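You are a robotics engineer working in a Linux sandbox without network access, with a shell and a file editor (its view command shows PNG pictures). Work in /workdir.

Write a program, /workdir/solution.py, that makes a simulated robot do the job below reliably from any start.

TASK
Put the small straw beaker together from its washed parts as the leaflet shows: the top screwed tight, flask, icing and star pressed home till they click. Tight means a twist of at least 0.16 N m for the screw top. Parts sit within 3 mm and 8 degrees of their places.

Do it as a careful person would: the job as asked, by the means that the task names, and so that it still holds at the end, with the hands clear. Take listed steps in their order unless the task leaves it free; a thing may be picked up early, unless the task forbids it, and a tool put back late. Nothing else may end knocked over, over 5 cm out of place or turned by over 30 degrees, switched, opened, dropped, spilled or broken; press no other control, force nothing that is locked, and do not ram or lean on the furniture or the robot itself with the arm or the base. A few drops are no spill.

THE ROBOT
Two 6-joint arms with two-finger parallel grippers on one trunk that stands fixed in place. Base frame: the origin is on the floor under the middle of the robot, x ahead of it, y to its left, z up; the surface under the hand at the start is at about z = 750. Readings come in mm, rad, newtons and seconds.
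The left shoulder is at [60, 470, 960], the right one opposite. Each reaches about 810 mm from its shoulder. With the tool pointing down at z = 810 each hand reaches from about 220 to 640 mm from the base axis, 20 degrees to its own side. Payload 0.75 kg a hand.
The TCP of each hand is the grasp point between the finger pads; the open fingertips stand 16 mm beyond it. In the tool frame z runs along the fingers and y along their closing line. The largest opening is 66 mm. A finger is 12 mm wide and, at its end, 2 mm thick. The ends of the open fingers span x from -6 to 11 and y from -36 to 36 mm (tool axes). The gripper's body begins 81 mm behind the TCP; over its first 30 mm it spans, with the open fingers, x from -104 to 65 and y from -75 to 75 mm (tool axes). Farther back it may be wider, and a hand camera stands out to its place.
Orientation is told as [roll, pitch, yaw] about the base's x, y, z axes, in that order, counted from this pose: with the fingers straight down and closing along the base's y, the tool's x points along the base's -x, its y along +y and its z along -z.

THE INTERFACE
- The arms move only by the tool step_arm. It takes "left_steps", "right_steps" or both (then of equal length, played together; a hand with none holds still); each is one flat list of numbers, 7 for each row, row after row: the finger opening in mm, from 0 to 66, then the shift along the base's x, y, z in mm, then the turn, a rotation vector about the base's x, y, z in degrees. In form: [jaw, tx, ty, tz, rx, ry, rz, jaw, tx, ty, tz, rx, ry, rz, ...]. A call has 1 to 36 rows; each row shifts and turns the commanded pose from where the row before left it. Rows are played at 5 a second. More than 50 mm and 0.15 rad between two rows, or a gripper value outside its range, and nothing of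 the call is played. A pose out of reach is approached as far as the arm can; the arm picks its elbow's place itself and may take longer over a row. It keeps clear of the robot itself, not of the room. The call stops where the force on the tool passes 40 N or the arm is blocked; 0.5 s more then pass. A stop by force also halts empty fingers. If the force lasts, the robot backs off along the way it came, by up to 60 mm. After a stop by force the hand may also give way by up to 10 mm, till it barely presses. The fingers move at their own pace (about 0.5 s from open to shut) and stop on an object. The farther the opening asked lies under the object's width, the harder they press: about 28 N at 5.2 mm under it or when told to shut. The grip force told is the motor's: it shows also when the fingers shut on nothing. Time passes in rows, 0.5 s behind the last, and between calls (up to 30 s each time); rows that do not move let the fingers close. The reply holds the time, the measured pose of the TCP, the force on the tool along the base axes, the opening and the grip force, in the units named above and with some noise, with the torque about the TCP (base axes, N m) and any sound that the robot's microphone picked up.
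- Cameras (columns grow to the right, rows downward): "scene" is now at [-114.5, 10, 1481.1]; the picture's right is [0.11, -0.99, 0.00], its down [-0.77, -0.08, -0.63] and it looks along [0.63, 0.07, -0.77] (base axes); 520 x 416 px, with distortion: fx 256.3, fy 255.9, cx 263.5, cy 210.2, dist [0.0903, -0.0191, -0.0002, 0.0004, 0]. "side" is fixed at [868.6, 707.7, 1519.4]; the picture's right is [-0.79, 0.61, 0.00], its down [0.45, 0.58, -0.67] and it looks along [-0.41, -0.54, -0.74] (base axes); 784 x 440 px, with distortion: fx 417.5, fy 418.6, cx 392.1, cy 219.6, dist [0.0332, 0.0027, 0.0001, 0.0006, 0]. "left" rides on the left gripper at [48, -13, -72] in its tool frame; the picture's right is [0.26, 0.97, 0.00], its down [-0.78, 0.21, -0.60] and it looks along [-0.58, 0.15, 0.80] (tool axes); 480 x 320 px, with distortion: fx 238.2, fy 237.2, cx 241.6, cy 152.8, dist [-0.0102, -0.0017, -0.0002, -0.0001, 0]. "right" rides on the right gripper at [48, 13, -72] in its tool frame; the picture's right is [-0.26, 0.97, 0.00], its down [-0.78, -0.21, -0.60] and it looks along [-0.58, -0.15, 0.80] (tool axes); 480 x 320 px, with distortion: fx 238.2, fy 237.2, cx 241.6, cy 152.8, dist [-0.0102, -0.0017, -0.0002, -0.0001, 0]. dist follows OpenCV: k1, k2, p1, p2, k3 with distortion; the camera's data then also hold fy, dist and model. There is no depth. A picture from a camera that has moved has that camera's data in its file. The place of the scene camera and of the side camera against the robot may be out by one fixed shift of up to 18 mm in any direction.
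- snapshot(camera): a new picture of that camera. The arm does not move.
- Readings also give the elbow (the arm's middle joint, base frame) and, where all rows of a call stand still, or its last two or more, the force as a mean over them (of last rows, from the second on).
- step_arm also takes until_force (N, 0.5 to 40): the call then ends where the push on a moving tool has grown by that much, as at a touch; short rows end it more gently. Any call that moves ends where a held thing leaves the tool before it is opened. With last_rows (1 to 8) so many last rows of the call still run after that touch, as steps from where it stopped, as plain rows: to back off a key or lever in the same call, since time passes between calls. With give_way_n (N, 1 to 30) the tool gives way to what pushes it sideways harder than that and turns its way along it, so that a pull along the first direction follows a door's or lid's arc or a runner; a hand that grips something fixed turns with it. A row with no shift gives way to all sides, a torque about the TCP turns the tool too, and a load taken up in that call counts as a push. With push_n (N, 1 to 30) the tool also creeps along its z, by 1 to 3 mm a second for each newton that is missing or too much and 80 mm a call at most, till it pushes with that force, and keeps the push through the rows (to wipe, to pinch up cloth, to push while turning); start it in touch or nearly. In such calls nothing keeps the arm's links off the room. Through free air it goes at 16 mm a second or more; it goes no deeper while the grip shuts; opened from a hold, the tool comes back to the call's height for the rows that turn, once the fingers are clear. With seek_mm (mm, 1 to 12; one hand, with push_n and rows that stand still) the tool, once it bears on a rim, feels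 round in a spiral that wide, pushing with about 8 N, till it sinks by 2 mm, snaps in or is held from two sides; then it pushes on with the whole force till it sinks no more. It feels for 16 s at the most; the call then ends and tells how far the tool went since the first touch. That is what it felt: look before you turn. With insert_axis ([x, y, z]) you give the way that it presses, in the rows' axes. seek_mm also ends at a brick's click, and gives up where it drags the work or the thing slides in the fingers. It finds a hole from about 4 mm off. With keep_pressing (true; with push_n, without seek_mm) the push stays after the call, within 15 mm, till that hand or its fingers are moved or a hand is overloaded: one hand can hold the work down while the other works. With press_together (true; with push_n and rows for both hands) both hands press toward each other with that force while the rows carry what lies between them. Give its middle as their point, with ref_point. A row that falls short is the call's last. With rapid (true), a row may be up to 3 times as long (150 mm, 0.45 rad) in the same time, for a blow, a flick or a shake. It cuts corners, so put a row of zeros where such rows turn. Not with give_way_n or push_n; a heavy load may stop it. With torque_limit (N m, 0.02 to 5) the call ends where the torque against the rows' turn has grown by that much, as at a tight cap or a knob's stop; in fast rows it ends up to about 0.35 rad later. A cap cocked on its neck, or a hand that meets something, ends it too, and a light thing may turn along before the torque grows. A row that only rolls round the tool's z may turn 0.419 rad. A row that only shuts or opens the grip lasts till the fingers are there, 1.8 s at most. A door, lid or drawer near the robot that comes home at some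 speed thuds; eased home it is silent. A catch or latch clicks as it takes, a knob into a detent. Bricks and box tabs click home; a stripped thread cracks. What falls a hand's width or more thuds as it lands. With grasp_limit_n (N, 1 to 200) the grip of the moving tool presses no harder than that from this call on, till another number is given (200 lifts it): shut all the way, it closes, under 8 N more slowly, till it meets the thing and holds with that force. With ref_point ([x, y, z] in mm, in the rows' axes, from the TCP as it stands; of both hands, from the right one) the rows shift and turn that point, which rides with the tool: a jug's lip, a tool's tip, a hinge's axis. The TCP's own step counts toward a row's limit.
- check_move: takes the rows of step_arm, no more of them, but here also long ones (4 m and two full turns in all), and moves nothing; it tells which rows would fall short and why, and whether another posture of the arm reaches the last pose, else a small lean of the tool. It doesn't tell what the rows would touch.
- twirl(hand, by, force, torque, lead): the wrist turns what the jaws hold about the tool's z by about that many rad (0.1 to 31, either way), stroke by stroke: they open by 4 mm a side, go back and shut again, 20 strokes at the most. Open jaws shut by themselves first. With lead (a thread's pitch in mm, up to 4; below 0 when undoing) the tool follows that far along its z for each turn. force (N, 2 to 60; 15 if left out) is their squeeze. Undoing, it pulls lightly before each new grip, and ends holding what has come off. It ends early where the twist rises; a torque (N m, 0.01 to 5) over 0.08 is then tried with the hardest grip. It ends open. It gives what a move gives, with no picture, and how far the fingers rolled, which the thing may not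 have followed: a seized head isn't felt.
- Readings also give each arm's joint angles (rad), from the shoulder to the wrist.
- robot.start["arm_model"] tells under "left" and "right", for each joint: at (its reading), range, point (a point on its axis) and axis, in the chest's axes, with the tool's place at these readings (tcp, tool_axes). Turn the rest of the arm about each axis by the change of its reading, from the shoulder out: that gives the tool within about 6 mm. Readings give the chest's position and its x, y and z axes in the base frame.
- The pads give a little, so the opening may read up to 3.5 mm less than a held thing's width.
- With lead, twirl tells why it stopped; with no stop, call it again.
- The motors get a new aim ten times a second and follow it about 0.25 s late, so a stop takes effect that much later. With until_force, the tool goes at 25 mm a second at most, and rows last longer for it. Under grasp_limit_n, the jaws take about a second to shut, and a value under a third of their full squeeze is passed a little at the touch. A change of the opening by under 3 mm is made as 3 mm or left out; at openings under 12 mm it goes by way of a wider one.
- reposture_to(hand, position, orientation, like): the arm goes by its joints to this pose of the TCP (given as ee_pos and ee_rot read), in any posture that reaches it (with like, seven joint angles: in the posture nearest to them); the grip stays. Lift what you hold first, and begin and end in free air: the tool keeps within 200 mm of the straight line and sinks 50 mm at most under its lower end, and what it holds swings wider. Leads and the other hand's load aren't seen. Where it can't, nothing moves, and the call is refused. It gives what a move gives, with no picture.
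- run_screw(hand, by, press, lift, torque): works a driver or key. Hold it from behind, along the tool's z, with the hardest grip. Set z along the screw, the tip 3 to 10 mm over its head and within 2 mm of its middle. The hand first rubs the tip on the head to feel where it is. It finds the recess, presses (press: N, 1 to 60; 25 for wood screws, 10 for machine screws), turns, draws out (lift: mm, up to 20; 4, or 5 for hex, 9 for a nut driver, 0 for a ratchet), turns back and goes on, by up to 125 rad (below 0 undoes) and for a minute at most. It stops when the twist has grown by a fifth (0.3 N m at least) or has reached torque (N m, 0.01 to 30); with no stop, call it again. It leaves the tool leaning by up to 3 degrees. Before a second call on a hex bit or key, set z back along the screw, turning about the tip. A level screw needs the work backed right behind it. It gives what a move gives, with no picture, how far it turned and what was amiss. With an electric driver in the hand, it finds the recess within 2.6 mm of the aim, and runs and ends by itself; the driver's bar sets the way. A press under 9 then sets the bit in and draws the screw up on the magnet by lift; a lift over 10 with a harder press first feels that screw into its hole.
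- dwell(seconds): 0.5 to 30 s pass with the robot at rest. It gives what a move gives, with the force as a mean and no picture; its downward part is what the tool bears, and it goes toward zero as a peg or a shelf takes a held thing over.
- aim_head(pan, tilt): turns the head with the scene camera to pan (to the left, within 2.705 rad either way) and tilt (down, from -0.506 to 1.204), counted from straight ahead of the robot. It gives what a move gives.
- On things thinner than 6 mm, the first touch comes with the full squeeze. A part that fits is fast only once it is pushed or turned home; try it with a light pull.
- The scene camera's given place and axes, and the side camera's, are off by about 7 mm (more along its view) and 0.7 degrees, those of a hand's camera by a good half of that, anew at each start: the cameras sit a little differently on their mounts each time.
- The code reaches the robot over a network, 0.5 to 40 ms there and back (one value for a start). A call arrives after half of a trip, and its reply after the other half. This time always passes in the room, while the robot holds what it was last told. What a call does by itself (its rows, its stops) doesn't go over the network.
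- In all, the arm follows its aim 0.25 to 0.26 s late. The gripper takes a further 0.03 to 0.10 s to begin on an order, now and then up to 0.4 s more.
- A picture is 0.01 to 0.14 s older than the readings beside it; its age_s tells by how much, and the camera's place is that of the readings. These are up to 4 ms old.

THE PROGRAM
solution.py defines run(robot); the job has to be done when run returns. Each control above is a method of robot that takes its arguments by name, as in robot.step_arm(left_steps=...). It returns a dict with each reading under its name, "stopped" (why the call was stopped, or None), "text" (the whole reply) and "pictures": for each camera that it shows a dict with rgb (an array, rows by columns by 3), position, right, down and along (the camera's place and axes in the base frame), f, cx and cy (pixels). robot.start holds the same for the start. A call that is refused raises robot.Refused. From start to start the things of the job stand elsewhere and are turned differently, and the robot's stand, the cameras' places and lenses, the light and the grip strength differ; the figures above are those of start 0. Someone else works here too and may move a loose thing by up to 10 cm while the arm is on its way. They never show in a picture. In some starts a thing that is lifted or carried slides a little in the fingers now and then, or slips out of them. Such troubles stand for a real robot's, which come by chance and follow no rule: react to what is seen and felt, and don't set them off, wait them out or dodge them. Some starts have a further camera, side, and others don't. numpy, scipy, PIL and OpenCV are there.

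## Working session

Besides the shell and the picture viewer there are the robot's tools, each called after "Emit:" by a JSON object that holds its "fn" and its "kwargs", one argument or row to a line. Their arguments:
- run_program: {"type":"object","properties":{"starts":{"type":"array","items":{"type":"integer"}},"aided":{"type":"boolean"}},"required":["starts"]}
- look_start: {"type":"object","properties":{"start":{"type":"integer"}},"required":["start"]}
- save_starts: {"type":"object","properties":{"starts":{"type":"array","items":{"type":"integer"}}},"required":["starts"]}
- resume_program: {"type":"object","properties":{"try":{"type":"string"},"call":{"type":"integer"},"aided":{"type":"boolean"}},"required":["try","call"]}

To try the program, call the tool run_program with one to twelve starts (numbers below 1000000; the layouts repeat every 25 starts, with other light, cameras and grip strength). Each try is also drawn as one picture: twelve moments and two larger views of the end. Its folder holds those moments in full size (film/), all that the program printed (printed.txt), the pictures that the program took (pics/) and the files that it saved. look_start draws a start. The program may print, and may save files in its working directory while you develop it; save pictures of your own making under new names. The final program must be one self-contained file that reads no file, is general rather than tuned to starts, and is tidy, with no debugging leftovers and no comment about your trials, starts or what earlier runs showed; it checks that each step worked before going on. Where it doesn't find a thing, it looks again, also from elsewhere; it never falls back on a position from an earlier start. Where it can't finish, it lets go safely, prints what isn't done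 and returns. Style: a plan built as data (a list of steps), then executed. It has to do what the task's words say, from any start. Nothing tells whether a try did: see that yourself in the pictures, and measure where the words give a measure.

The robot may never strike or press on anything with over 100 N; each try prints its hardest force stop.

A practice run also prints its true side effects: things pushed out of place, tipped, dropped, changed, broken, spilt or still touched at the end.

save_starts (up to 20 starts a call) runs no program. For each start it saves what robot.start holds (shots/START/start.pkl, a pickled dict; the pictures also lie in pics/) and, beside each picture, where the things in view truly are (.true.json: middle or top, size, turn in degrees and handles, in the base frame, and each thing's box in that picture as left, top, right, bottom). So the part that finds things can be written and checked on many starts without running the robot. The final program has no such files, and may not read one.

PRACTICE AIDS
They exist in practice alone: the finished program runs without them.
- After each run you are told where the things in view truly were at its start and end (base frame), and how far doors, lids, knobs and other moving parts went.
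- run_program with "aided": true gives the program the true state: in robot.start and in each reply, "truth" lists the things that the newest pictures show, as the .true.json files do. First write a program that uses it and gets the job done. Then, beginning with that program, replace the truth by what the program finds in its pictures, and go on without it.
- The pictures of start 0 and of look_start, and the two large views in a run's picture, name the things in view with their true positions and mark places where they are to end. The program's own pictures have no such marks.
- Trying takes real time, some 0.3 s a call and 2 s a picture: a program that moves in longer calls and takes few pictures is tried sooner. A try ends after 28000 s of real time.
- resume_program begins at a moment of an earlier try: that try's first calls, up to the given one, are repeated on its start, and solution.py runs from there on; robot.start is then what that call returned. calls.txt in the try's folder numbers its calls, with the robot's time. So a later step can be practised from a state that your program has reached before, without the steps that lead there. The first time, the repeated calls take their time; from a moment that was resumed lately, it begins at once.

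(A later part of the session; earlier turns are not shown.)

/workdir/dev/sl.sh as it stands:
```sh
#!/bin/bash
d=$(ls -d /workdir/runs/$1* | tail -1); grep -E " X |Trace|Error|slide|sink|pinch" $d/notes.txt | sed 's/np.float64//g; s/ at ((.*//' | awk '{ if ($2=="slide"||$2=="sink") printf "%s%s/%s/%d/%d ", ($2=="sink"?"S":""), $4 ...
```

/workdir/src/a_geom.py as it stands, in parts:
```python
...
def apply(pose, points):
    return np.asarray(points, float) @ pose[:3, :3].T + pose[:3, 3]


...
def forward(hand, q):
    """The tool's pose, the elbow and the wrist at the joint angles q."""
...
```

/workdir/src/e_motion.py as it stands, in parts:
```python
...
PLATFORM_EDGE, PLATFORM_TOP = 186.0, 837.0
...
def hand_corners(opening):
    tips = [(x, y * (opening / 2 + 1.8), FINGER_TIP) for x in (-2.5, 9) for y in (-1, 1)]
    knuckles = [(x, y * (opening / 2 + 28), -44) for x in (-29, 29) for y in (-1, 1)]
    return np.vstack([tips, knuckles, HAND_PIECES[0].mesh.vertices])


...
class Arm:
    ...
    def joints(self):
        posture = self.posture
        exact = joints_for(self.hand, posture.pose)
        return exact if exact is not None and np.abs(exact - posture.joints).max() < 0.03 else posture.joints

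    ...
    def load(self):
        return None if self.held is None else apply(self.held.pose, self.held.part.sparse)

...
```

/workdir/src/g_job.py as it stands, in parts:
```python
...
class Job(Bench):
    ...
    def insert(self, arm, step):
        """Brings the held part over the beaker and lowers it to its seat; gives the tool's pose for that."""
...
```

```bash
cd /workdir; cat src/d_find.py
```

```text
# ---------------------------------------------------------------- finding things

WHOLE_TABLE = ((200, -560), (860, 800))
UNSETTLED = (15, 15, 5, 12 * DEG, 12 * DEG, 15 * DEG)
RACKED = (3, 3, 0.5, DEG, DEG, 3 * DEG)
LANDMARKS = ("band", "top", "icing", "sieve", "seal")


def background(level, hidden):
    """The level round each pixel: a wide median that hidden pixels do not sway."""
    small = cv2.resize(level, None, fx=0.25, fy=0.25, interpolation=cv2.INTER_AREA)
    low, span = small.min(), np.ptp(small) + 1e-3
    steps = np.where(hidden[::4, ::4], np.indices(small.shape).sum(0) % 2, (small - low) / span) * 255
    return cv2.resize(cv2.medianBlur(steps.astype(np.uint8), 41) * (span / 255) + low, level.shape[::-1])


class Evidence:
    """How much each pixel of a view looks like a part, where nothing known is in the picture."""

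    def __init__(self, view, part, known=()):
        self.view, self.camera = view, view.camera()
        hidden = cv2.dilate(view.mask(*view.hands, *known), np.ones((5, 5))) > 0
        if part.colour is None:
            level = cv2.GaussianBlur(part.stands_out(view.rgb), None, 1)
            looks = np.clip((level - background(level, hidden)) / 0.35, 0, 1)
        else:
            looks = likeness(view.rgb, part)
        self.map = np.dstack([looks * ~hidden, ~hidden]).astype(np.float32)

    def at(self, points):
        """The likeness and the visibility of points, both weighted by how large they are seen."""
        seen = apply(inverse(self.camera), points).astype(np.float32)
        pixels = self.view.project(seen).astype(np.float32)
        size = (seen[..., 2:] > 30) * (300 / np.maximum(seen[..., 2:], 250)) ** 2
        return cv2.remap(self.map, pixels, None, cv2.INTER_LINEAR) * size


def middle_of(part):
    return part.sparse.mean(0)


def resting(part, tilt, yaw, floor):
    """The part's pose as it rests on a floor, with its middle over the origin."""
    rotation = turn(yaw * Z) @ turn(tilt * DEG * X)
    return frame([*-(rotation @ middle_of(part))[:2], floor - (part.mesh.vertices @ rotation[2]).min()], rotation)


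def likely_spots(evidence, part, area, floor, count):
    """The points of the area over which the pictures show the most of the part's looks."""
    height = apply(resting(part, part.rests[0], 0, floor), [0, 0, part.rim[1]] if part.rim else middle_of(part))[2]
    grid = np.stack(np.meshgrid(*(np.arange(low, high, 4.0) for low, high in zip(*area)), height), -1)[:, :, 0]
    total = sum(each.at(grid) for each in evidence)
    if part.rim:
        off = np.hypot(*np.mgrid[-14:15, -14:15]) * 4 - part.rim[0]
        narrow, wide = (np.exp(-(off / width) ** 2) for width in (4, 12))
        share = cv2.filter2D(total[..., 0] / (total[..., 1] + 0.15), -1, narrow / narrow.sum() - 0.9 * wide / wide.sum())
    else:
        total = cv2.GaussianBlur(total, None, part.mesh.radius / 9)
        share = total[..., 0] / (total[..., 1] + 0.15)
    peaks = (share >= cv2.dilate(share, np.ones((15, 15)))) & (share > 0.02)
    return grid[peaks][np.argsort(-share[peaks])[:count]] * [1, 1, 0]


def likely_poses(evidence, part, spot, floor, tilts):
    """For each way to lie, the poses near the spot that cover most of the part's looks, as (share, pose)."""
    points = part.sparse[np.random.default_rng(0).permutation(len(part.sparse))[:70]]
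    steps = [0] if part.rim else np.linspace(-0.6, 0.6, 11) * part.mesh.radius
    shifts = spot + np.array([(x, y, 0) for x in steps for y in steps])
    evidence = [each for each in evidence if each.at(shifts[None] + floor * Z)[..., 1].any()]
    found = []
    for tilt in tilts if evidence else ():
        period = 2 * np.pi if tilt % 180 else part.symmetry
        poses = [resting(part, tilt, yaw, floor) for yaw in np.arange(0, period + 0.01, 10 * DEG)]
        clouds = np.vstack([apply(pose, points) + shifts[:, None] for pose in poses])
        total = sum(each.at(clouds) for each in evidence).mean(1).reshape(len(poses), -1, 2)
        share = total[..., 0] / (total[..., 1] + 0.1)
        merit = share * np.sqrt(total[..., 1])
        best = merit.max(1).argmax()
        for k in {best, (best + 18) % 36 if period > np.pi else best}:
            found.append((share[k, merit[k].argmax()], shifted(poses[k], shifts[merit[k].argmax()])))
    return found


def floors_under(part, spot, board):
    """The heights that a part may rest at there, and how flat it may lie on them."""
    beyond = (np.abs(apply(inverse(board.pose), spot)[:2]) - BOARD_HALF).max() if board else np.inf
    if beyond > part.mesh.radius + 15:
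        return [TABLE], [RESTING]
    return [TABLE] * bool(beyond > -25) + [TABLE + BOARD_THICKNESS] * bool(beyond < 25), [RESTING, UNSETTLED]


def fitted(views, body, others, reaches=(14, 8, 4, 2)):
    """Fits the body from a rough guess; gives the share of its outline that is borne out."""
    seeing = [view for view in views if view.shows(body)]
    return support(refine(seeing, [body], others, reaches, moving_views=False), body, doubt=20) if seeing else 0


def locate(views, part, things, area=WHOLE_TABLE):
    """Finds a part that lies loose, among the things known so far; None where nothing fits."""
    others = [body for body in things.values() if body.part is not part]
    masked = [body for body in others if part.colour is None or not (body.part.clear or body.part.name == "board")]
    evidence = [Evidence(view, part, masked) for view in views]
    tried = [(0.0, 0.0, None)]

    def attempt(share, pose, spread):
        body = Body(part, pose, spread)
        tried.append((fitted(views, body, others) - 0.06 * (spread is UNSETTLED), share, body))
        tried.sort(key=lambda entry: -entry[0])
        note(f"    guess {part.name} share {share:.2f} support {[e[0] for e in tried if e[2] is body][0]:.2f} at {body.centre.round()} axis {body.pose[:3, 2].round(2)}")  #dbg

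    for spot in likely_spots(evidence, part, area, TABLE, 5):
        floors, spreads = floors_under(part, spot, things.get("board"))
        guesses = sorted((guess for floor in floors for guess in likely_poses(evidence, part, spot, floor, part.rests)),
                         key=lambda guess: -guess[0])
        for share, pose in guesses[:5]:
            if share > max(0.1, 0.7 * guesses[0][0]):
                for spread in spreads:
                    attempt(share, pose, spread)
        if tried[0][0] > 0.6:
            return tried[0][2]
    random = np.random.default_rng(0)
    for _ in range(24):
        agreed, share, body = tried[0]
        if 0.2 < agreed < 0.6 and UNSETTLED in floors_under(part, body.centre, things.get("board"))[1]:
            jolted = body.anew(UNSETTLED)
            jolted.x[:6] = random.normal(size=6) * [3, 3, 3, 0.25, 0.25, 0.25]
            attempt(share, jolted.pose, UNSETTLED)
    agreed, share, body = tried[0]
    return body if agreed > (0.33 if part.colour and share > 0.3 else 0.48) else None


def sweep(terms, low, high):
    """The pose on the table, with x, y and yaw within bounds, that best suits the terms: (evidence, points, weights)."""
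    random = np.random.default_rng(0)
    tries = random.uniform(low, high, (20000, 3))
    for spread in (20, 10, 4, 0):
        merit = 0
        for evidence, points, weights in terms:
            flat = (points[:, :2] @ [1, 1j]) * np.exp(1j * tries[:, 2:]) + tries[:, :2] @ [[1], [1j]]
            placed = np.dstack([flat.real, flat.imag, 0 * flat.real + points[:, 2] + TABLE])
            total = sum(each.at(placed) for each in evidence)
            merit = merit + ((total[..., 0] - 0.2 * total[..., 1]) / (total[..., 1] + 0.2)) @ weights
        best = tries[np.argsort(-merit)[:40]]
        tries = np.repeat(best, 50, 0) + spread * random.normal(size=(2000, 3)) * [1, 1, 0.006]
    return frame([*best[0, :2], TABLE], turn(best[0, 2] * Z))


def locate_board(views):
    """The board, as a bright oblong with the colours of the racked parts in their places."""
    part = PARTS["board"]
    edge = np.array([(x, y) for x in (-1, -0.4, 0.4, 1) for y in (-1, 0, 1) if abs(x) == 1 or y])
    points = np.vstack([np.c_[edge * (BOARD_HALF + out), np.full(len(edge), height)] for out, height in ((-14, 8), (16, 0))])
    terms = [([Evidence(view, part) for view in views], points, np.repeat([1, -1], len(edge)))]
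    for name in ON_BOARD:
        cloud = apply(ON_BOARD[name], PARTS[name].sparse)
        cloud = np.random.default_rng(0).permutation(cloud[cloud[:, 2] > 55 * (name == "straw")])[:8]
        terms.append(([Evidence(view, PARTS[name]) for view in views], cloud, np.ones(len(cloud))))
    body = Body(part, sweep(terms, (*WHOLE_TABLE[0], -np.pi), (*WHOLE_TABLE[1], np.pi)))
    agreed = fitted(views, body, [])
    note(f"    board {body.centre} {agreed:.2f}")  #dbg
    return body if agreed > 0.35 else None


def locate_racked(views, name, things):
    """A part in its own place on the board; None if it is not there."""
    body = Body(PARTS[name], things["board"].pose @ ON_BOARD[name], RACKED)
    return body if fitted(views, body, [other for other in things.values() if other.part is not body.part]) > 0.3 else None


def locate_leaflet(views, things):
    """The leaflet, as the pose that has the most brightness on its sheet and the least next to it."""
    part = PARTS["leaflet"]
    across, up = np.array([(x, s) for x in (-235, -190, -60, 60, 190, 235) for s in (-25, 20, 150, 280)]).T
    points = np.c_[across, np.where(up > 0, 0.485, 1) * up, np.maximum(0.875 * up, 0)]
    terms = [([Evidence(view, part, things.values()) for view in views], points, np.where((np.abs(across) < 210) & (up > 0), 1, -1))]
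    body = Body(part, sweep(terms, (400, -400, -2.4), (850, 700, -0.7)))
    agreed = fitted(views, body, list(things.values()))
    note(f"    leaflet {body.centre} {agreed:.2f}")  #dbg
    return body if agreed > 0.3 else None


def rough_calibration(views):
    """Finds the round, coloured parts in each view alone and brings the arms to agree on where they stand."""
    matches, bodies = [], []
    for part in (PARTS[name] for name in LANDMARKS):
        floor = TABLE + ON_BOARD.get(part.name, np.eye(4))[2, 3]
        sightings = []
        for view in views:
            evidence = [Evidence(view, part)]
            for spot in likely_spots(evidence, part, WHOLE_TABLE, floor, 2):
                for _, pose in likely_poses(evidence, part, spot, floor, [0]):
                    body = Body(part, pose, (20, 20, 8, 3 * DEG, 3 * DEG, 1e-3))
                    found = refine([view], [body], [], (10, 5, 2), moving_views=False)
                    if support(found, body, doubt=12) > 0.45:
                        sightings.append((pose[:3, 3] * [1, 1, 0], found[0]))
        if sightings:
            groups = [{id(m.view): (spot, m) for spot, m in sightings[::-1] if np.linalg.norm(spot - middle) < 55}.values()
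                      for middle, _ in sightings]
            spots, group = zip(*max(groups, key=lambda group: sum(m.agreed().sum() for _, m in group)))
            bodies.append(Body(part, shifted(resting(part, 0, 0, floor), np.mean(spots, 0)), (30, 30, *RESTING[2:5], 1e-3)))
            matches += [replace(m, body=bodies[-1]) for m in group]
            note(f"  landmark {part.name} {len(group)} of {len(sightings)} {[views.index(m.view) for m in group]}")  #dbg
    matches += [match(view, finger, [], 3) for view in views for finger in view.fingers]
    for tolerance in (30, 10, 4, 1.5):
        adjust(matches, [*views[0].calibrations.values(), *bodies], tolerance)
    calibrate(views, bodies, (10, 5, 3))


def calibrate(views, bodies, reaches, others=()):
    """Fits the arms' calibrations and the bodies to all views together."""
    for reach in reaches:
        matches = [match(view, body, [*bodies, *others], reach) for view in views for body in bodies if view.shows(body)]
        matches += [match(view, finger, [], 3) for view in views for finger in view.fingers]
        adjust(matches, [*views[0].calibrations.values(), *bodies, *views], max(reach / 3, 0.5))
    return matches


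def find_things(views):
    """Everything that the views show on the table; calibrates the arms on the way."""
    rough_calibration(views)
    things = {}

    def add(name, body):
        if body:
            things[name] = body

    add("board", locate_board(views))
    add("leaflet", locate_leaflet(views, things))
    for name in ON_BOARD if "board" in things else ():
        add(name, locate_racked(views, name, things))
    for names in (("band", "top", "icing", "sieve"), ("collar", "star", "flask", "boot", *ON_BOARD)):
        for name in names:
            add(name, things.get(name) or locate(views, PARTS[name], things))
        bodies = [body for name, body in things.items() if name != "leaflet"]
        matches = calibrate(views, bodies, (6, 3, 2), [body for body in things.values() if body not in bodies])
    note("survey " + " ".join(f"{name} {support(matches, body):.2f}" for name, body in things.items()))  #dbg
    return things
```

```bash
cd /workdir; grep -c "out of reach" runs/04[3-9]*/notes.txt runs/05*/notes.txt | grep -v ":0"; for s in 218 225; do grep -n -m1 -B12 -A3 "out of reach" runs/054_start$s/notes.txt | sed 's/np.float64//g; s/array//g; s/  */ /g' | cut -c1-200; echo; done; cat runs/0[45]*/notes.txt | grep ">>" | sed -E 's/^[0-9]+ +>> //; s/[0-9.]+/N/g' | sort | uniq -c | sort -rn | head -40
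```

```text
runs/054_start218/notes.txt:26
runs/054_start225/notes.txt:28
runs/054_start227/notes.txt:1
runs/054_start228/notes.txt:1
118-173 glide ahead 20.7 off [-0.4 -1. 0. ] twist 0.0 push 0.4
119-174 glide ahead 16.1 off [-0.1 -0.8 0. ] twist 0.0 push 0.3
120-174 glide ahead 14.4 off [-0.1 1.9 0. ] twist 0.0 push 1.3
121-175 glide ahead 10.6 off [-0.2 0.1 0. ] twist 0.0 push 0.8
122-176 glide ahead 6.7 off [-0. -0.7 0. ] twist 0.0 push 0.6
123-176 glide ahead 4.1 off [0.3 0.6 0. ] twist 0.0 push 3.1
124-178 met at 4.1 push 5.5 free 1.6
125-178 hop attempt 0: 4.1
126-179 press 3 left 2.8 off [-0.7 0.4 0. ] force [ 0.4 -0.7 9.5]
127-180 press 6 left -1.0 off [-0. 0.2 0. ] force [ 3.1 -4.1 7.9]
128-180 press 9 left -1.3 off [ 3.7 -0.2 0. ] force [ 1.6 -3.9 11.6]
129-181 press 12 left -1.6 off [ 3.6 -0.1 0. ] force [ 2.6 -1.3 14.9]
130:182 >> left hand out of reach, approached as far as the arm can: row 1 (row 1: the arm would meet the robot's body; short by 5.0 mm and 0.017 rad)
131-182 press 15 left -1.7 off [ 3.9 -0.5 0. ] force [ 2.4 -1.3 14.9]
132-182 >> left hand out of reach, approached as far as the arm can: row 1 (row 1: the arm would meet the robot's body; short by 5.0 mm and 0.017 rad)
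133-182 press 18 left -1.7 off [ 3.9 -0.5 0. ] force [ 2.9 -1.5 15.3]

129-164 glide ahead 18.0 off [-0. -0.4 0. ] twist 0.0 push 0.5
130-165 glide ahead 13.5 off [ 0.2 -1.6 0. ] twist 0.0 push 0.1
131-166 glide ahead 10.1 off [ 0.2 -0.5 0. ] twist 0.0 push 0.4
132-167 glide ahead 7.3 off [ 0.3 -0.6 0. ] twist 0.0 push 0.8
133-167 glide ahead 3.9 off [0.4 0.2 0. ] twist 0.0 push 0.1
134-168 glide ahead 3.8 off [-0.3 2.5 0. ] twist 0.0 push 1.5
135-170 met at 3.6 push 4.6 free 0.1
136-170 hop attempt 0: 3.6
137-170 press 3 left 2.3 off [-1. 2.4 0. ] force [ 2.2 -3.1 5.9]
138-171 press 6 left 2.1 off [-0.3 2.2 0. ] force [ 2.3 -3.5 11.1]
139-172 press 9 left 2.1 off [0.3 1.9 0. ] force [ 5.5 -7.3 13.8]
140-172 press 12 left 1.9 off [1. 2. 0.] force [ 7.1 -4.7 16.3]
141:173 >> left hand out of reach, approached as far as the arm can: row 1 (row 1: the arm would meet the robot's body; short by 6.0 mm and 0.017 rad)
142-173 press 15 left 1.9 off [1.5 1.9 0. ] force [ 6.5 -4.6 15.2]
143-174 >> left hand out of reach, approached as far as the arm can: row 1 (row 1: the arm would meet the robot's body; short by 7.0 mm and 0.017 rad)
144-174 press 18 left 1.9 off [1.5 2.1 0. ] force [ 5.5 -4.1 16.1]

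     87 heard: snap
     86 strokes: N
     86 fingers rolled: N
     30 stopped: the twist at the wrist rose to the torque asked for
     29 left hand out of reach, approached as far as the arm can: row N (row N: the arm would meet the robot's body; short by N mm and N rad)
     18 left hand out of reach, approached as far as the arm can: row N (row N: the arm is stretched; short by N mm and N rad)
      9 stopped in row N (right hand): the held thing left the tool; the commanded pose is now the measured one
      7 left hand out of reach, approached as far as the arm can: row N (row N: joint N at its end (N is at the shoulder); short by N mm and N rad)
      6 stopped in row N (left hand): the held thing left the tool; the commanded pose is now the measured one
      4 heard: thud
      1 stopped: the grip shut on nothing
      1 stopped in row N (left hand): the force on the tool passed its limit at N N (the readings are from after the stop); the commanded pose is now the measured one
      1 right hand out of reach, approached as far as the arm can: row N (row N: joint N at its end (N is at the shoulder); short by N mm and N rad)
      1 left hand out of reach, approached as far as the arm can: row N (row N: the arm would meet the other arm; short by N mm and N rad)
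      1 left hand out of reach, approached as far as the arm can: row N (row N: the arm can't take that pose from this posture; short by N mm and N rad)
```

```bash
cd /workdir; cat src/a_geom.py | sed -n 1,190p | grep -n "def \|^[A-Z_]* =" ; cat dev/off.py; cat > dev/t10.py <<'E'
import sys,pickle,glob,numpy as np
sys.path.insert(0,'/workdir/dev')
exec(''.join(open(f).read() for f in sorted(glob.glob('/workdir/src/a_*.py'))))
np.set_printoptions(suppress=True,precision=2,linewidth=200)
def recs(d):
    out=[]
    with open(d+'/joints.pkl','rb') as f:
        while True:
            try: out.append(pickle.load(f))
            except EOFError: return out
for d,t0,t1 in (('218',176,190),('225',168,180)):
    for h,t,aim,pose,q,F,T,n in recs('/workdir/runs/054_start'+d):
        if t0<=t<=t1:
            a,e,w=forward(h,aim); print(d,h,round(t,1),n,'aim',a[:3,3],'z',a[:3,2],'elbow',e,'wrist',w,'q',np.degrees(q).round())
dev=[]
for d in sorted(glob.glob('/workdir/runs/054*')):
    R=[r for r in recs(d) if 3<r[7]<36]
    x=np.array([np.abs(r[2]-r[4]) for r in R]); print(d[-3:],x.max(0).round(3),np.percentile(x.max(1),[50,95,99]).round(3))
E
python dev/t10.py
```

```text
17:TABLE = 750.0
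19:DEG = np.pi / 180
20:HANDS = ("left", "right")
21:OTHER = {"left": "right", "right": "left"}
22:SIDE = {"left": 1, "right": -1}
23:SHOULDER = {hand: np.array([60.0, 470.0 * SIDE[hand], 960.0]) for hand in HANDS}
25:JOINT_LOW = np.array([-3.054, -1.815, 0.035, -3.054, -1.832, -3.054])
26:JOINT_HIGH = np.array([3.054, 1.221, 3.106, 3.054, 2.199, 3.054])
27:TOOL_DOWN = np.diag([-1.0, 1.0, -1.0])
28:OPEN = 66.0
31:def unit(v):
35:def turn(rotvec):
39:def rotvec_of(rotation):
43:def wrap(angle, period=2 * np.pi):
47:def heading(v):
51:def angle_between(a, b):
55:def swing(a, b):
61:def frame(position=(0, 0, 0), rotation=np.eye(3)):
67:def inverse(pose):
71:def shifted(pose, shift):
75:def apply(pose, points):
79:def blend(a, b, share):
84:def tool_rotation(yaw, lean=0.0):
89:def forward(hand, q):
100:def joints_for(hand, pose):
119:def skin(rings, closed=False):
137:def lathe(profile, hollow=True, at=(0, 0), sides=40):
144:def ring(inner, outer, low, high, at=(0, 0)):
148:def box(low, high):
153:def tube(path, radius):
164:    def __init__(self, *pieces):
180:    def facing(self, eye):
183:    def cloud(self, spacing):
from core import *
exec(open('/workdir/dev/hooks.py').read())
def note(t): print(t)
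class R: pass
def offline(run,name):
    import glob
    d=sorted(glob.glob(f'/workdir/runs/{run}*'))[-1]
    S=pickle.load(open(f'{d}/state_{name}.pkl','rb')); r=R(); r.start=S.get('reading') or load_views(os.path.basename(d))[-1][2]; r.Refused=Exception
    return load_job(r,f'{d}/state_{name}.pkl')
218 left 176.5 1 aim [280.88 -15.49 850.52] z [ 0.74 -0.04 -0.67] elbow [  95.41  236.53 1154.38] wrist [132.44  -7.62 984.03] q [ 81.  40.  86. -57.  60. 115.]
218 left 177.4 1 aim [281.38 -11.05 845.02] z [ 0.74 -0.03 -0.67] elbow [  96.05  235.98 1153.6 ] wrist [133.18  -5.05 978.88] q [ 81.  40.  86. -57.  60. 116.]
218 left 178.1 1 aim [281.64 -13.07 856.37] z [ 0.74 -0.04 -0.67] elbow [  95.41  240.29 1158.81] wrist [133.17  -4.69 989.81] q [ 81.  40.  86. -57.  60. 115.]
218 left 178.8 1 aim [276.84  -8.63 839.63] z [ 0.73 -0.02 -0.69] elbow [  95.55  235.6  1153.23] wrist [131.98  -4.55 977.17] q [ 81.  40.  86. -57.  60. 115.]
218 left 179.6 1 aim [273.66  -6.27 833.85] z [ 0.71 -0.01 -0.7 ] elbow [  95.58  234.82 1152.28] wrist [131.73  -4.09 974.46] q [ 81.  40.  86. -56.  60. 115.]
218 left 180.3 1 aim [272.25  -4.37 828.24] z [ 0.7  -0.   -0.71] elbow [  96.05  233.44 1150.49] wrist [132.25  -4.03 970.79] q [ 81.  40.  86. -56.  59. 115.]
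218 left 181.0 1 aim [270.39  -2.68 822.77] z [ 0.69  0.01 -0.72] elbow [  96.26  232.   1148.65] wrist [132.23  -4.1  967.09] q [ 81.  40.  86. -55.  59. 115.]
218 left 181.8 1 aim [268.73  -3.11 818.88] z [ 0.68  0.01 -0.73] elbow [  96.3   230.38 1146.58] wrist [132.01  -5.39 964.55] q [ 81.  40.  86. -55.  59. 115.]
218 left 182.5 1 aim [267.    -2.16 814.  ] z [ 0.68  0.02 -0.74] elbow [  96.38  228.84 1144.56] wrist [131.77  -5.83 961.04] q [ 81.  40.  86. -55.  59. 115.]
218 left 183.2 1 aim [265.38  -1.42 809.44] z [ 0.67  0.03 -0.74] elbow [  96.41  227.19 1142.39] wrist [131.46  -6.55 957.63] q [ 81.  40.  86. -55.  59. 115.]
218 left 183.9 1 aim [263.62  -0.08 804.37] z [ 0.66  0.03 -0.75] elbow [  96.44  225.67 1140.33] wrist [131.1   -6.69 953.76] q [ 81.  40.  86. -55.  59. 115.]
218 left 184.7 1 aim [261.9    1.36 799.44] z [ 0.66  0.04 -0.75] elbow [  96.46  224.08 1138.16] wrist [130.72  -6.98 949.91] q [ 81.  40.  86. -55.  59. 115.]
218 left 185.4 1 aim [260.2    2.73 794.6 ] z [ 0.65  0.05 -0.76] elbow [  96.46  222.48 1135.93] wrist [130.31  -7.33 946.09] q [ 81.  40.  86. -55.  59. 115.]
218 left 186.1 1 aim [258.51   4.   789.85] z [ 0.64  0.06 -0.76] elbow [  96.41  220.92 1133.72] wrist [129.82  -7.6  942.24] q [ 81.  40.  86. -55.  59. 115.]
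218 left 186.9 1 aim [256.82   5.25 785.17] z [ 0.64  0.07 -0.77] elbow [  96.34  219.37 1131.49] wrist [129.29  -7.87 938.42] q [ 81.  40.  86. -55.  59. 115.]
218 left 187.6 1 aim [255.18   6.47 780.58] z [ 0.63  0.07 -0.77] elbow [  96.21  217.79 1129.19] wrist [128.64  -8.15 934.52] q [ 81.  40.  86. -55.  59. 115.]
218 left 188.3 1 aim [253.55   7.67 776.07] z [ 0.63  0.08 -0.77] elbow [  96.05  216.23 1126.87] wrist [127.97  -8.44 930.64] q [ 81.  40.  86. -55.  59. 115.]
218 left 189.1 1 aim [251.93   8.86 771.63] z [ 0.62  0.09 -0.78] elbow [  95.88  214.68 1124.53] wrist [127.28  -8.73 926.78] q [ 81.  40.  86. -55.  59. 115.]
218 left 189.8 1 aim [250.33  10.01 767.26] z [ 0.62  0.1  -0.78] elbow [  95.69  213.16 1122.2 ] wrist [126.55  -8.98 922.95] q [ 81.  40.  86. -55.  59. 115.]
225 left 168.1 1 aim [294.38  27.98 842.02] z [ 0.76  0.14 -0.64] elbow [ 101.56  234.9  1151.17] wrist [143.11  -0.18 969.47] q [ 80.  41.  87. -56.  68. 124.]
225 left 168.9 1 aim [294.28  28.09 839.97] z [ 0.76  0.14 -0.64] elbow [ 101.65  234.14 1150.21] wrist [143.02  -0.12 967.43] q [ 80.  41.  88. -56.  68. 124.]
225 left 169.7 1 aim [294.6   26.11 850.43] z [ 0.76  0.13 -0.64] elbow [ 100.93  238.32 1155.44] wrist [143.01   0.13 977.97] q [ 80.  41.  88. -56.  68. 124.]
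225 left 170.4 1 aim [288.96  31.96 839.29] z [ 0.74  0.15 -0.66] elbow [ 100.56  236.91 1153.83] wrist [141.3    2.82 970.69] q [ 80.  40.  88. -56.  67. 124.]
225 left 171.1 1 aim [284.14  36.32 827.42] z [ 0.72  0.16 -0.67] elbow [ 100.24  233.57 1149.8 ] wrist [139.39   3.58 961.19] q [ 80.  40.  88. -55.  67. 124.]
225 left 171.8 1 aim [280.45  38.85 821.99] z [ 0.71  0.17 -0.68] elbow [  99.8   232.61 1148.7 ] wrist [138.08   4.34 957.85] q [ 80.  40.  88. -55.  67. 124.]
225 left 172.5 1 aim [276.95  41.27 816.73] z [ 0.7   0.18 -0.69] elbow [  99.26  231.3  1147.16] wrist [136.52   4.75 954.07] q [ 80.  40.  88. -55.  67. 124.]
225 left 173.3 1 aim [273.66  43.59 811.62] z [ 0.69  0.19 -0.69] elbow [  98.72  229.94 1145.52] wrist [134.97   5.13 950.21] q [ 80.  40.  88. -55.  67. 124.]
225 left 174.0 1 aim [270.35  45.93 806.65] z [ 0.69  0.2  -0.7 ] elbow [  98.1   228.59 1143.89] wrist [133.3    5.58 946.33] q [ 80.  40.  88. -55.  67. 124.]
225 left 174.7 1 aim [267.18  48.17 801.81] z [ 0.68  0.21 -0.7 ] elbow [  97.52  227.21 1142.19] wrist [131.7    5.97 942.47] q [ 80.  40.  88. -55.  67. 124.]
225 left 175.4 1 aim [264.08  50.28 797.08] z [ 0.67  0.22 -0.71] elbow [  96.92  225.85 1140.49] wrist [130.1    6.39 938.66] q [ 80.  40.  88. -55.  67. 124.]
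225 left 176.1 1 aim [261.08  52.32 792.47] z [ 0.66  0.23 -0.71] elbow [  96.27  224.42 1138.66] wrist [128.43   6.73 934.76] q [ 80.  40.  88. -55.  67. 124.]
225 left 176.8 1 aim [258.16  54.31 787.97] z [ 0.66  0.24 -0.72] elbow [  95.64  222.99 1136.81] wrist [126.79   7.05 930.89] q [ 80.  40.  88. -55.  67. 124.]
225 left 177.6 1 aim [255.4   56.13 783.53] z [ 0.65  0.24 -0.72] elbow [  95.02  221.62 1135.  ] wrist [125.2    7.49 927.06] q [ 80.  40.  88. -55.  67. 124.]
225 left 178.3 1 aim [252.74  57.91 779.21] z [ 0.65  0.25 -0.72] elbow [  94.4   220.23 1133.14] wrist [123.65   7.87 923.27] q [ 80.  40.  88. -55.  67. 124.]
225 left 179.0 1 aim [250.17  59.67 774.99] z [ 0.64  0.26 -0.72] elbow [  93.79  218.85 1131.25] wrist [122.13   8.24 919.49] q [ 80.  40.  88. -54.  67. 124.]
225 left 179.7 1 aim [247.7   61.39 770.87] z [ 0.64  0.26 -0.72] elbow [  93.13  217.42 1129.27] wrist [120.52   8.58 915.64] q [ 80.  40.  88. -54.  67. 124.]
218 [3.28 0.89 1.78 1.86 1.19 2.68] [0.03 1.42 2.29]
220 [0.02 0.03 0.03 0.01 0.01 0.01] [0.02 0.03 0.03]
221 [0.01 0.04 0.03 0.02 0.01 0.02] [0.02 0.04 0.04]
222 [0.02 0.04 0.03 0.02 0.01 0.03] [0.02 0.04 0.04]
224 [0.01 0.04 0.03 0.02 0.02 0.02] [0.02 0.04 0.04]
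225 [3.22 1.09 1.57 0.77 1.05 3.27] [0.02 2.48 3.21]
226 [0.01 0.04 0.04 0.01 0.01 0.02] [0.02 0.03 0.04]
227 [0.02 0.05 0.06 0.01 0.03 0.04] [0.02 0.04 0.05]
228 [0.02 0.04 0.04 0.02 0.02 0.02] [0.02 0.04 0.04]
229 [0.01 0.04 0.04 0.01 0.02 0.02] [0.02 0.03 0.04]
230 [0.03 0.05 0.04 0.02 0.02 0.02] [0.02 0.04 0.04]
239 [0.01 0.04 0.04 0.01 0.02 0.02] [0.02 0.04 0.04]
```

```bash
cd /workdir; sed -n 1,118p src/a_geom.py; grep -h "out of reach" runs/054_start22[78]/notes.txt; grep -h -B3 "out of reach" runs/054_start22[78]/notes.txt | cut -c1-160; grep -h "strokes" runs/054*/notes.txt | awk '{printf "%s ", $4}'; cat dev/ed.py
```

```text
"""Puts the small straw beaker together from its washed parts, as the leaflet shows.

Both hand cameras survey the table. Fitting models of the parts to these pictures finds the parts
and calibrates the arms. Each part is then picked, measured in the hand, lined up over the beaker
by sight, set down by feel and checked. Lengths are in mm, angles in rad.
"""
import itertools
from dataclasses import dataclass, replace

import cv2
import numpy as np
from scipy.spatial import cKDTree
from scipy.spatial.transform import Rotation

# ---------------------------------------------------------------- geometry and kinematics

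TABLE = 750.0
X, Y, Z = np.eye(3)
DEG = np.pi / 180
HANDS = ("left", "right")
OTHER = {"left": "right", "right": "left"}
SIDE = {"left": 1, "right": -1}
SHOULDER = {hand: np.array([60.0, 470.0 * SIDE[hand], 960.0]) for hand in HANDS}
UPPER_ARM, FOREARM, HAND_LENGTH = np.array([59.55, 0.0, 300.0]), 300.0, 199.8
JOINT_LOW = np.array([-3.054, -1.815, 0.035, -3.054, -1.832, -3.054])
JOINT_HIGH = np.array([3.054, 1.221, 3.106, 3.054, 2.199, 3.054])
TOOL_DOWN = np.diag([-1.0, 1.0, -1.0])
OPEN = 66.0


def unit(v):
    return np.asarray(v, float) / np.linalg.norm(v)


def turn(rotvec):
    return cv2.Rodrigues(np.asarray(rotvec, float))[0]


def rotvec_of(rotation):
    return Rotation.from_matrix(rotation).as_rotvec()


def wrap(angle, period=2 * np.pi):
    return (angle + period / 2) % period - period / 2


def heading(v):
    return np.arctan2(v[1], v[0])


def angle_between(a, b):
    return np.arccos(np.clip(np.dot(unit(a), unit(b)), -1, 1))


def swing(a, b):
    """The smallest rotation that takes direction a to direction b."""
    axis = np.cross(a, b)
    return turn(axis / (np.linalg.norm(axis) + 1e-12) * angle_between(a, b))


def frame(position=(0, 0, 0), rotation=np.eye(3)):
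    pose = np.eye(4)
    pose[:3, :3], pose[:3, 3] = rotation, position
    return pose


def inverse(pose):
    return np.linalg.inv(pose)


def shifted(pose, shift):
    return frame(pose[:3, 3] + shift, pose[:3, :3])


def apply(pose, points):
    return np.asarray(points, float) @ pose[:3, :3].T + pose[:3, 3]


def blend(a, b, share):
    rotation = turn(share * rotvec_of(b[:3, :3] @ a[:3, :3].T)) @ a[:3, :3]
    return frame(a[:3, 3] + share * (b[:3, 3] - a[:3, 3]), rotation)


def tool_rotation(yaw, lean=0.0):
    """Fingers down and closing level, their tips leaning toward the heading yaw."""
    return turn(yaw * Z) @ turn(-lean * Y) @ TOOL_DOWN


def forward(hand, q):
    """The tool's pose, the elbow and the wrist at the joint angles q."""
    spin = -SIDE[hand] * Z
    rotation = turn(q[0] * spin) @ turn(q[1] * Y)
    elbow = SHOULDER[hand] + rotation @ UPPER_ARM
    rotation = rotation @ turn(q[2] * Y)
    wrist = elbow + FOREARM * rotation[:, 2]
    rotation = rotation @ turn(q[3] * spin) @ turn(q[4] * Y) @ turn(q[5] * spin)
    return frame(wrist + HAND_LENGTH * rotation[:, 2], rotation), elbow, wrist


def joints_for(hand, pose):
    """Joint angles for a tool pose with the elbow up; None where the wrist is out of reach."""
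    wrist = pose[:3, 3] - HAND_LENGTH * pose[:3, 2] - SHOULDER[hand]
    length, crook = np.linalg.norm(UPPER_ARM), np.arctan2(UPPER_ARM[0], UPPER_ARM[2])
    cosine = (wrist @ wrist - length ** 2 - FOREARM ** 2) / (2 * length * FOREARM)
    if abs(cosine) >= 1:
        return None
    bend, waist = np.arccos(cosine), heading(wrist)
    shoulder = (np.arctan2(np.hypot(*wrist[:2]), wrist[2]) - crook
                - np.arctan2(FOREARM * np.sin(bend), length + FOREARM * cosine))
    rest = (turn(waist * Z) @ turn((shoulder + bend + crook) * Y)).T @ pose[:3, :3]
    sign = -SIDE[hand]
    return np.array([sign * waist, shoulder, bend + crook, sign * heading(rest[:, 2]),
                     np.arccos(np.clip(rest[2, 2], -1, 1)), sign * np.arctan2(rest[2, 1], -rest[2, 0])])


# ---------------------------------------------------------------- meshes


246   >> left hand out of reach, approached as far as the arm can: row 1 (row 1: the arm would meet the robot's body; short by 4.0 mm and 0.017 rad)
914   >> right hand out of reach, approached as far as the arm can: row 1 (row 1: joint 6 at its end (1 is at the shoulder); short by 4.0 mm and 0.017 rad)
244    press 3 left 3.3 off [-2.   1.4  0. ] force [0.6 1.2 9.5]
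244    press 6 left 3.1 off [-1.5  1.3  0. ] force [ 1.8 -0.8 14.3]
245    press 9 left 3.2 off [-1.   1.1  0. ] force [ 4.6 -3.  14.7]
246   >> left hand out of reach, approached as far as the arm can: row 1 (row 1: the arm would meet the robot's body; short by 4.0 mm and 0.017 rad)
--
911 twirled None w 65.5 (np.float64(-18.99148462572896), array([-3.68049601,  1.94011977,  0.        ]), array([-1.70959823e-02,  1.84552803e-03, -3.13668666e+0
912    glide ahead -19.2 off [-3.8  2.1  0. ] twist 0.0 push 0.7
913    glide ahead -19.3 off [-2.9  2.8  0. ] twist 0.9 push -0.3
914   >> right hand out of reach, approached as far as the arm can: row 1 (row 1: joint 6 at its end (1 is at the shoulder); short by 4.0 mm and 0.017 rad)
4 3 2 4 3 2 4 3 2 4 5 3 4 5 3 4 3 2 4 3 2 6 5 4 4 2 4 3 4 3 2 4 3 2 import os
def sub(f,a,b,n=1):
    f='/workdir/'+f if '.' in f else '/workdir/src/'+f+'.py'; s=open(f).read(); assert a in s,(f,a); open(f,'w').write(s.replace(a,b) if n==0 else s.replace(a,b,n))
```

View /workdir/runs/054_start218/film.png

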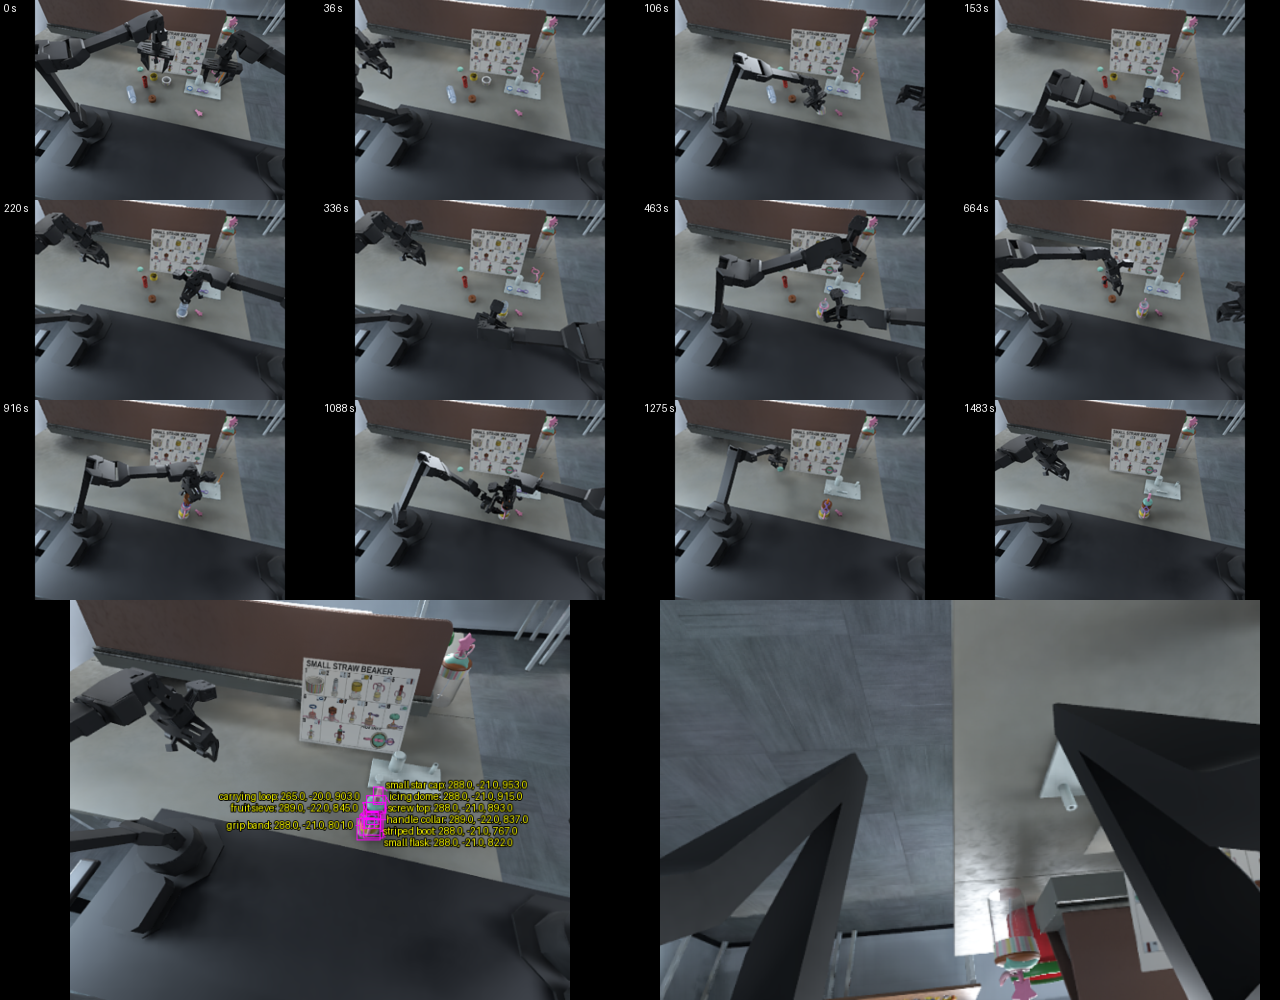

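```bash
cd /workdir; cat > dev/t10.py <<'E'
from core import *
import glob
np.set_printoptions(suppress=True,precision=1,linewidth=200)
def recs(d):
    out=[]
    with open(d+'/joints.pkl','rb') as f:
        while True:
            try: out.append(pickle.load(f))
            except EOFError: return out
def plat(h,q):
    p=apply(forward(h,q)[0],hand_corners(52)); o=np.maximum(p[:,2]-PLATFORM_TOP,p[:,0]-PLATFORM_EDGE); k=o.argmin(); return o[k],p[k],hand_corners(52)[k]
for d,t0,t1 in (('218',176,183),('225',169,174),('227',241,247)):
    for h,t,aim,pose,q,F,T,n in recs('/workdir/runs/054_start'+d):
        if t0<=t<=t1: print(d,h,round(t,1),n,'aim',*plat(h,aim),'actual %.0f'%plat(h,q)[0])
for d in sorted(glob.glob('/workdir/runs/05[34]*')+glob.glob('/workdir/runs/047*')):
    try: R=recs(d)
    except Exception: continue
    x=np.array([(plat(r[0],r[4])[0],r[1],plat(r[0],r[2])[0]) for r in R[::2]]); print(d[-12:],x[x[:,0].argmin()],x[x[:,2].argmin()], 'times<40:',sorted({int(t//20*20) for t in x[x[:,0]<40,1]}))
E
cd dev; python t10.py
```

```text
218 left 176.5 1 aim 15.318404123840537 [179.4  19.5 852.3] [ 65.  35. -78.] actual 10
218 left 177.4 1 aim 10.421254459335842 [179.8  23.7 847.4] [ 65.  35. -78.] actual 9
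218 left 178.1 1 aim 21.056395179841388 [180.2  22.1 858.1] [ 65.  35. -78.] actual 9
218 left 178.8 1 aim 7.7680328822611955 [175.1  25.4 844.8] [ 65.  35. -78.] actual 9
218 left 179.6 1 aim 4.22469057590979 [171.7  26.5 841.2] [ 65.  35. -78.] actual 8
218 left 180.3 1 aim 0.3023932833748404 [170.2  28.  837.3] [ 65.  35. -78.] actual 7
218 left 181.0 1 aim -3.6238728305690984 [168.3  29.1 833.4] [ 65.  35. -78.] actual 7
218 left 181.8 1 aim -6.440547845810784 [166.7  28.2 830.6] [ 65.  35. -78.] actual 7
218 left 182.5 1 aim -10.084009017180279 [165.   28.7 826.9] [ 65.  35. -78.] actual 8
225 left 169.7 1 aim 11.265924590492887 [187.9  38.2 848.3] [ 65.  35. -78.] actual -1
225 left 170.4 1 aim 3.0817660206279243 [182.1  42.4 840.1] [ 65.  35. -78.] actual -1
225 left 171.1 1 aim -6.507711442725736 [177.2  45.7 830.5] [ 65.  35. -78.] actual -1
225 left 171.8 1 aim -10.113370279884066 [173.5  47.7 826.9] [ 65.  35. -78.] actual -1
225 left 172.5 1 aim -13.937323045899007 [170.1  49.4 823.1] [ 65.  35. -78.] actual -1
225 left 173.3 1 aim -17.81406387666732 [166.8  51.  819.2] [ 65.  35. -78.] actual -1
225 left 174.0 1 aim -21.652765934716626 [163.5  52.7 815.3] [ 65.  35. -78.] actual -1
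227 left 241.3 1 aim 10.80954472087052 [196.8 -42.7 846.6] [ 65. -35. -78.] actual 6
227 left 242.0 1 aim 10.644558511625036 [196.6 -42.2 843.6] [ 65. -35. -78.] actual 7
227 left 242.7 1 aim 15.638872211338025 [197.   26.3 852.6] [ 65.  35. -78.] actual 8
227 left 243.7 2 aim 2.4939970649703866 [188.5  32.1 837. ] [ 65.  35. -78.] actual 8
227 left 244.4 1 aim -1.573775382832423 [184.4  34.  833.3] [ 65.  35. -78.] actual 7
227 left 245.2 1 aim -5.215715927551059 [180.8  36.2 830. ] [ 65.  35. -78.] actual 7
227 left 245.9 1 aim -8.897396585499678 [177.1  37.9 826.3] [ 65.  35. -78.] actual 8
227 left 247.0 3 aim 15.333671871797833 [191.8  27.6 852.3] [ 65.  35. -78.] actual 9
047_start210 [  4.1 186.9  10.1] [  6.7 185.5   8.3] times<40: [160, 180, 420, 440, 460]
047_start212 [ 41.1 107.5  48.3] [ 42.2 103.9  42.2] times<40: []
047_start213 [   7.8 1196.    16.9] [ 18.5 249.5  -4.6] times<40: [220, 240, 680, 700, 1180]
047_start214 [ 32.2 165.9  34.8] [ 32.2 165.9  34.8] times<40: [160, 180, 280]
047_start215 [ 14.3 209.7  17.7] [ 16.4 214.3   3.8] times<40: [180, 200]
047_start216 [-10.  113.2  -0.4] [ -7.3 116.9  -8.1] times<40: [100, 120, 140, 160, 180, 220, 240, 260, 700, 720, 820]
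047_start217 [ -4.5 172.5  -0.6] [  3.4 168.8  -3.8] times<40: [140, 160, 840, 860, 980, 1280, 1300]
047_start219 [ 12.2 124.3  14. ] [ 12.2 124.3  14. ] times<40: [120, 140]
053_start210 [  54.  1174.1   58.3] [  54.  1174.1   58.3] times<40: []
054_start218 [  2.9 129.6   3.4] [  7.7 191.3 -40.2] times<40: [120, 140, 160, 180, 1380]
054_start220 [ 44.8 226.   50.7] [ 44.8 226.   50.7] times<40: []
054_start221 [ -3.6 176.6   2.4] [ -1.9 182.5 -21.5] times<40: [120, 140, 160, 180, 1100, 1120]
054_start222 [  4.2 155.3  21.6] [ 15.7 253.9  -2.1] times<40: [100, 140, 160, 240, 260]
054_start224 [ 27.1 613.8  27.4] [ 29.  612.4  25.3] times<40: [600, 620, 780, 800]
054_start225 [ -1.2 168.1   3.2] [ -0.5 182.6 -53.6] times<40: [140, 160, 180]
054_start226 [  3.3 985.5   5.4] [  3.3 985.5   5.4] times<40: [160, 980]
054_start227 [  3.8 248.9  18.7] [  7.3 245.2  -5.2] times<40: [180, 200, 220, 240]
054_start228 [  19.8 1326.2   21.7] [  19.8 1326.2   21.7] times<40: [1320, 1340, 1460, 1480, 1520, 1560, 1580]
054_start229 [ 34.1 505.1  39.2] [ 35.2 204.7  36.6] times<40: [200, 500]
054_start230 [ 48.4 123.6  52.6] [ 51.1 106.1  47.1] times<40: []
054_start239 [ 23.7 387.3  23.3] [ 23.7 387.3  23.3] times<40: [160, 380]
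```

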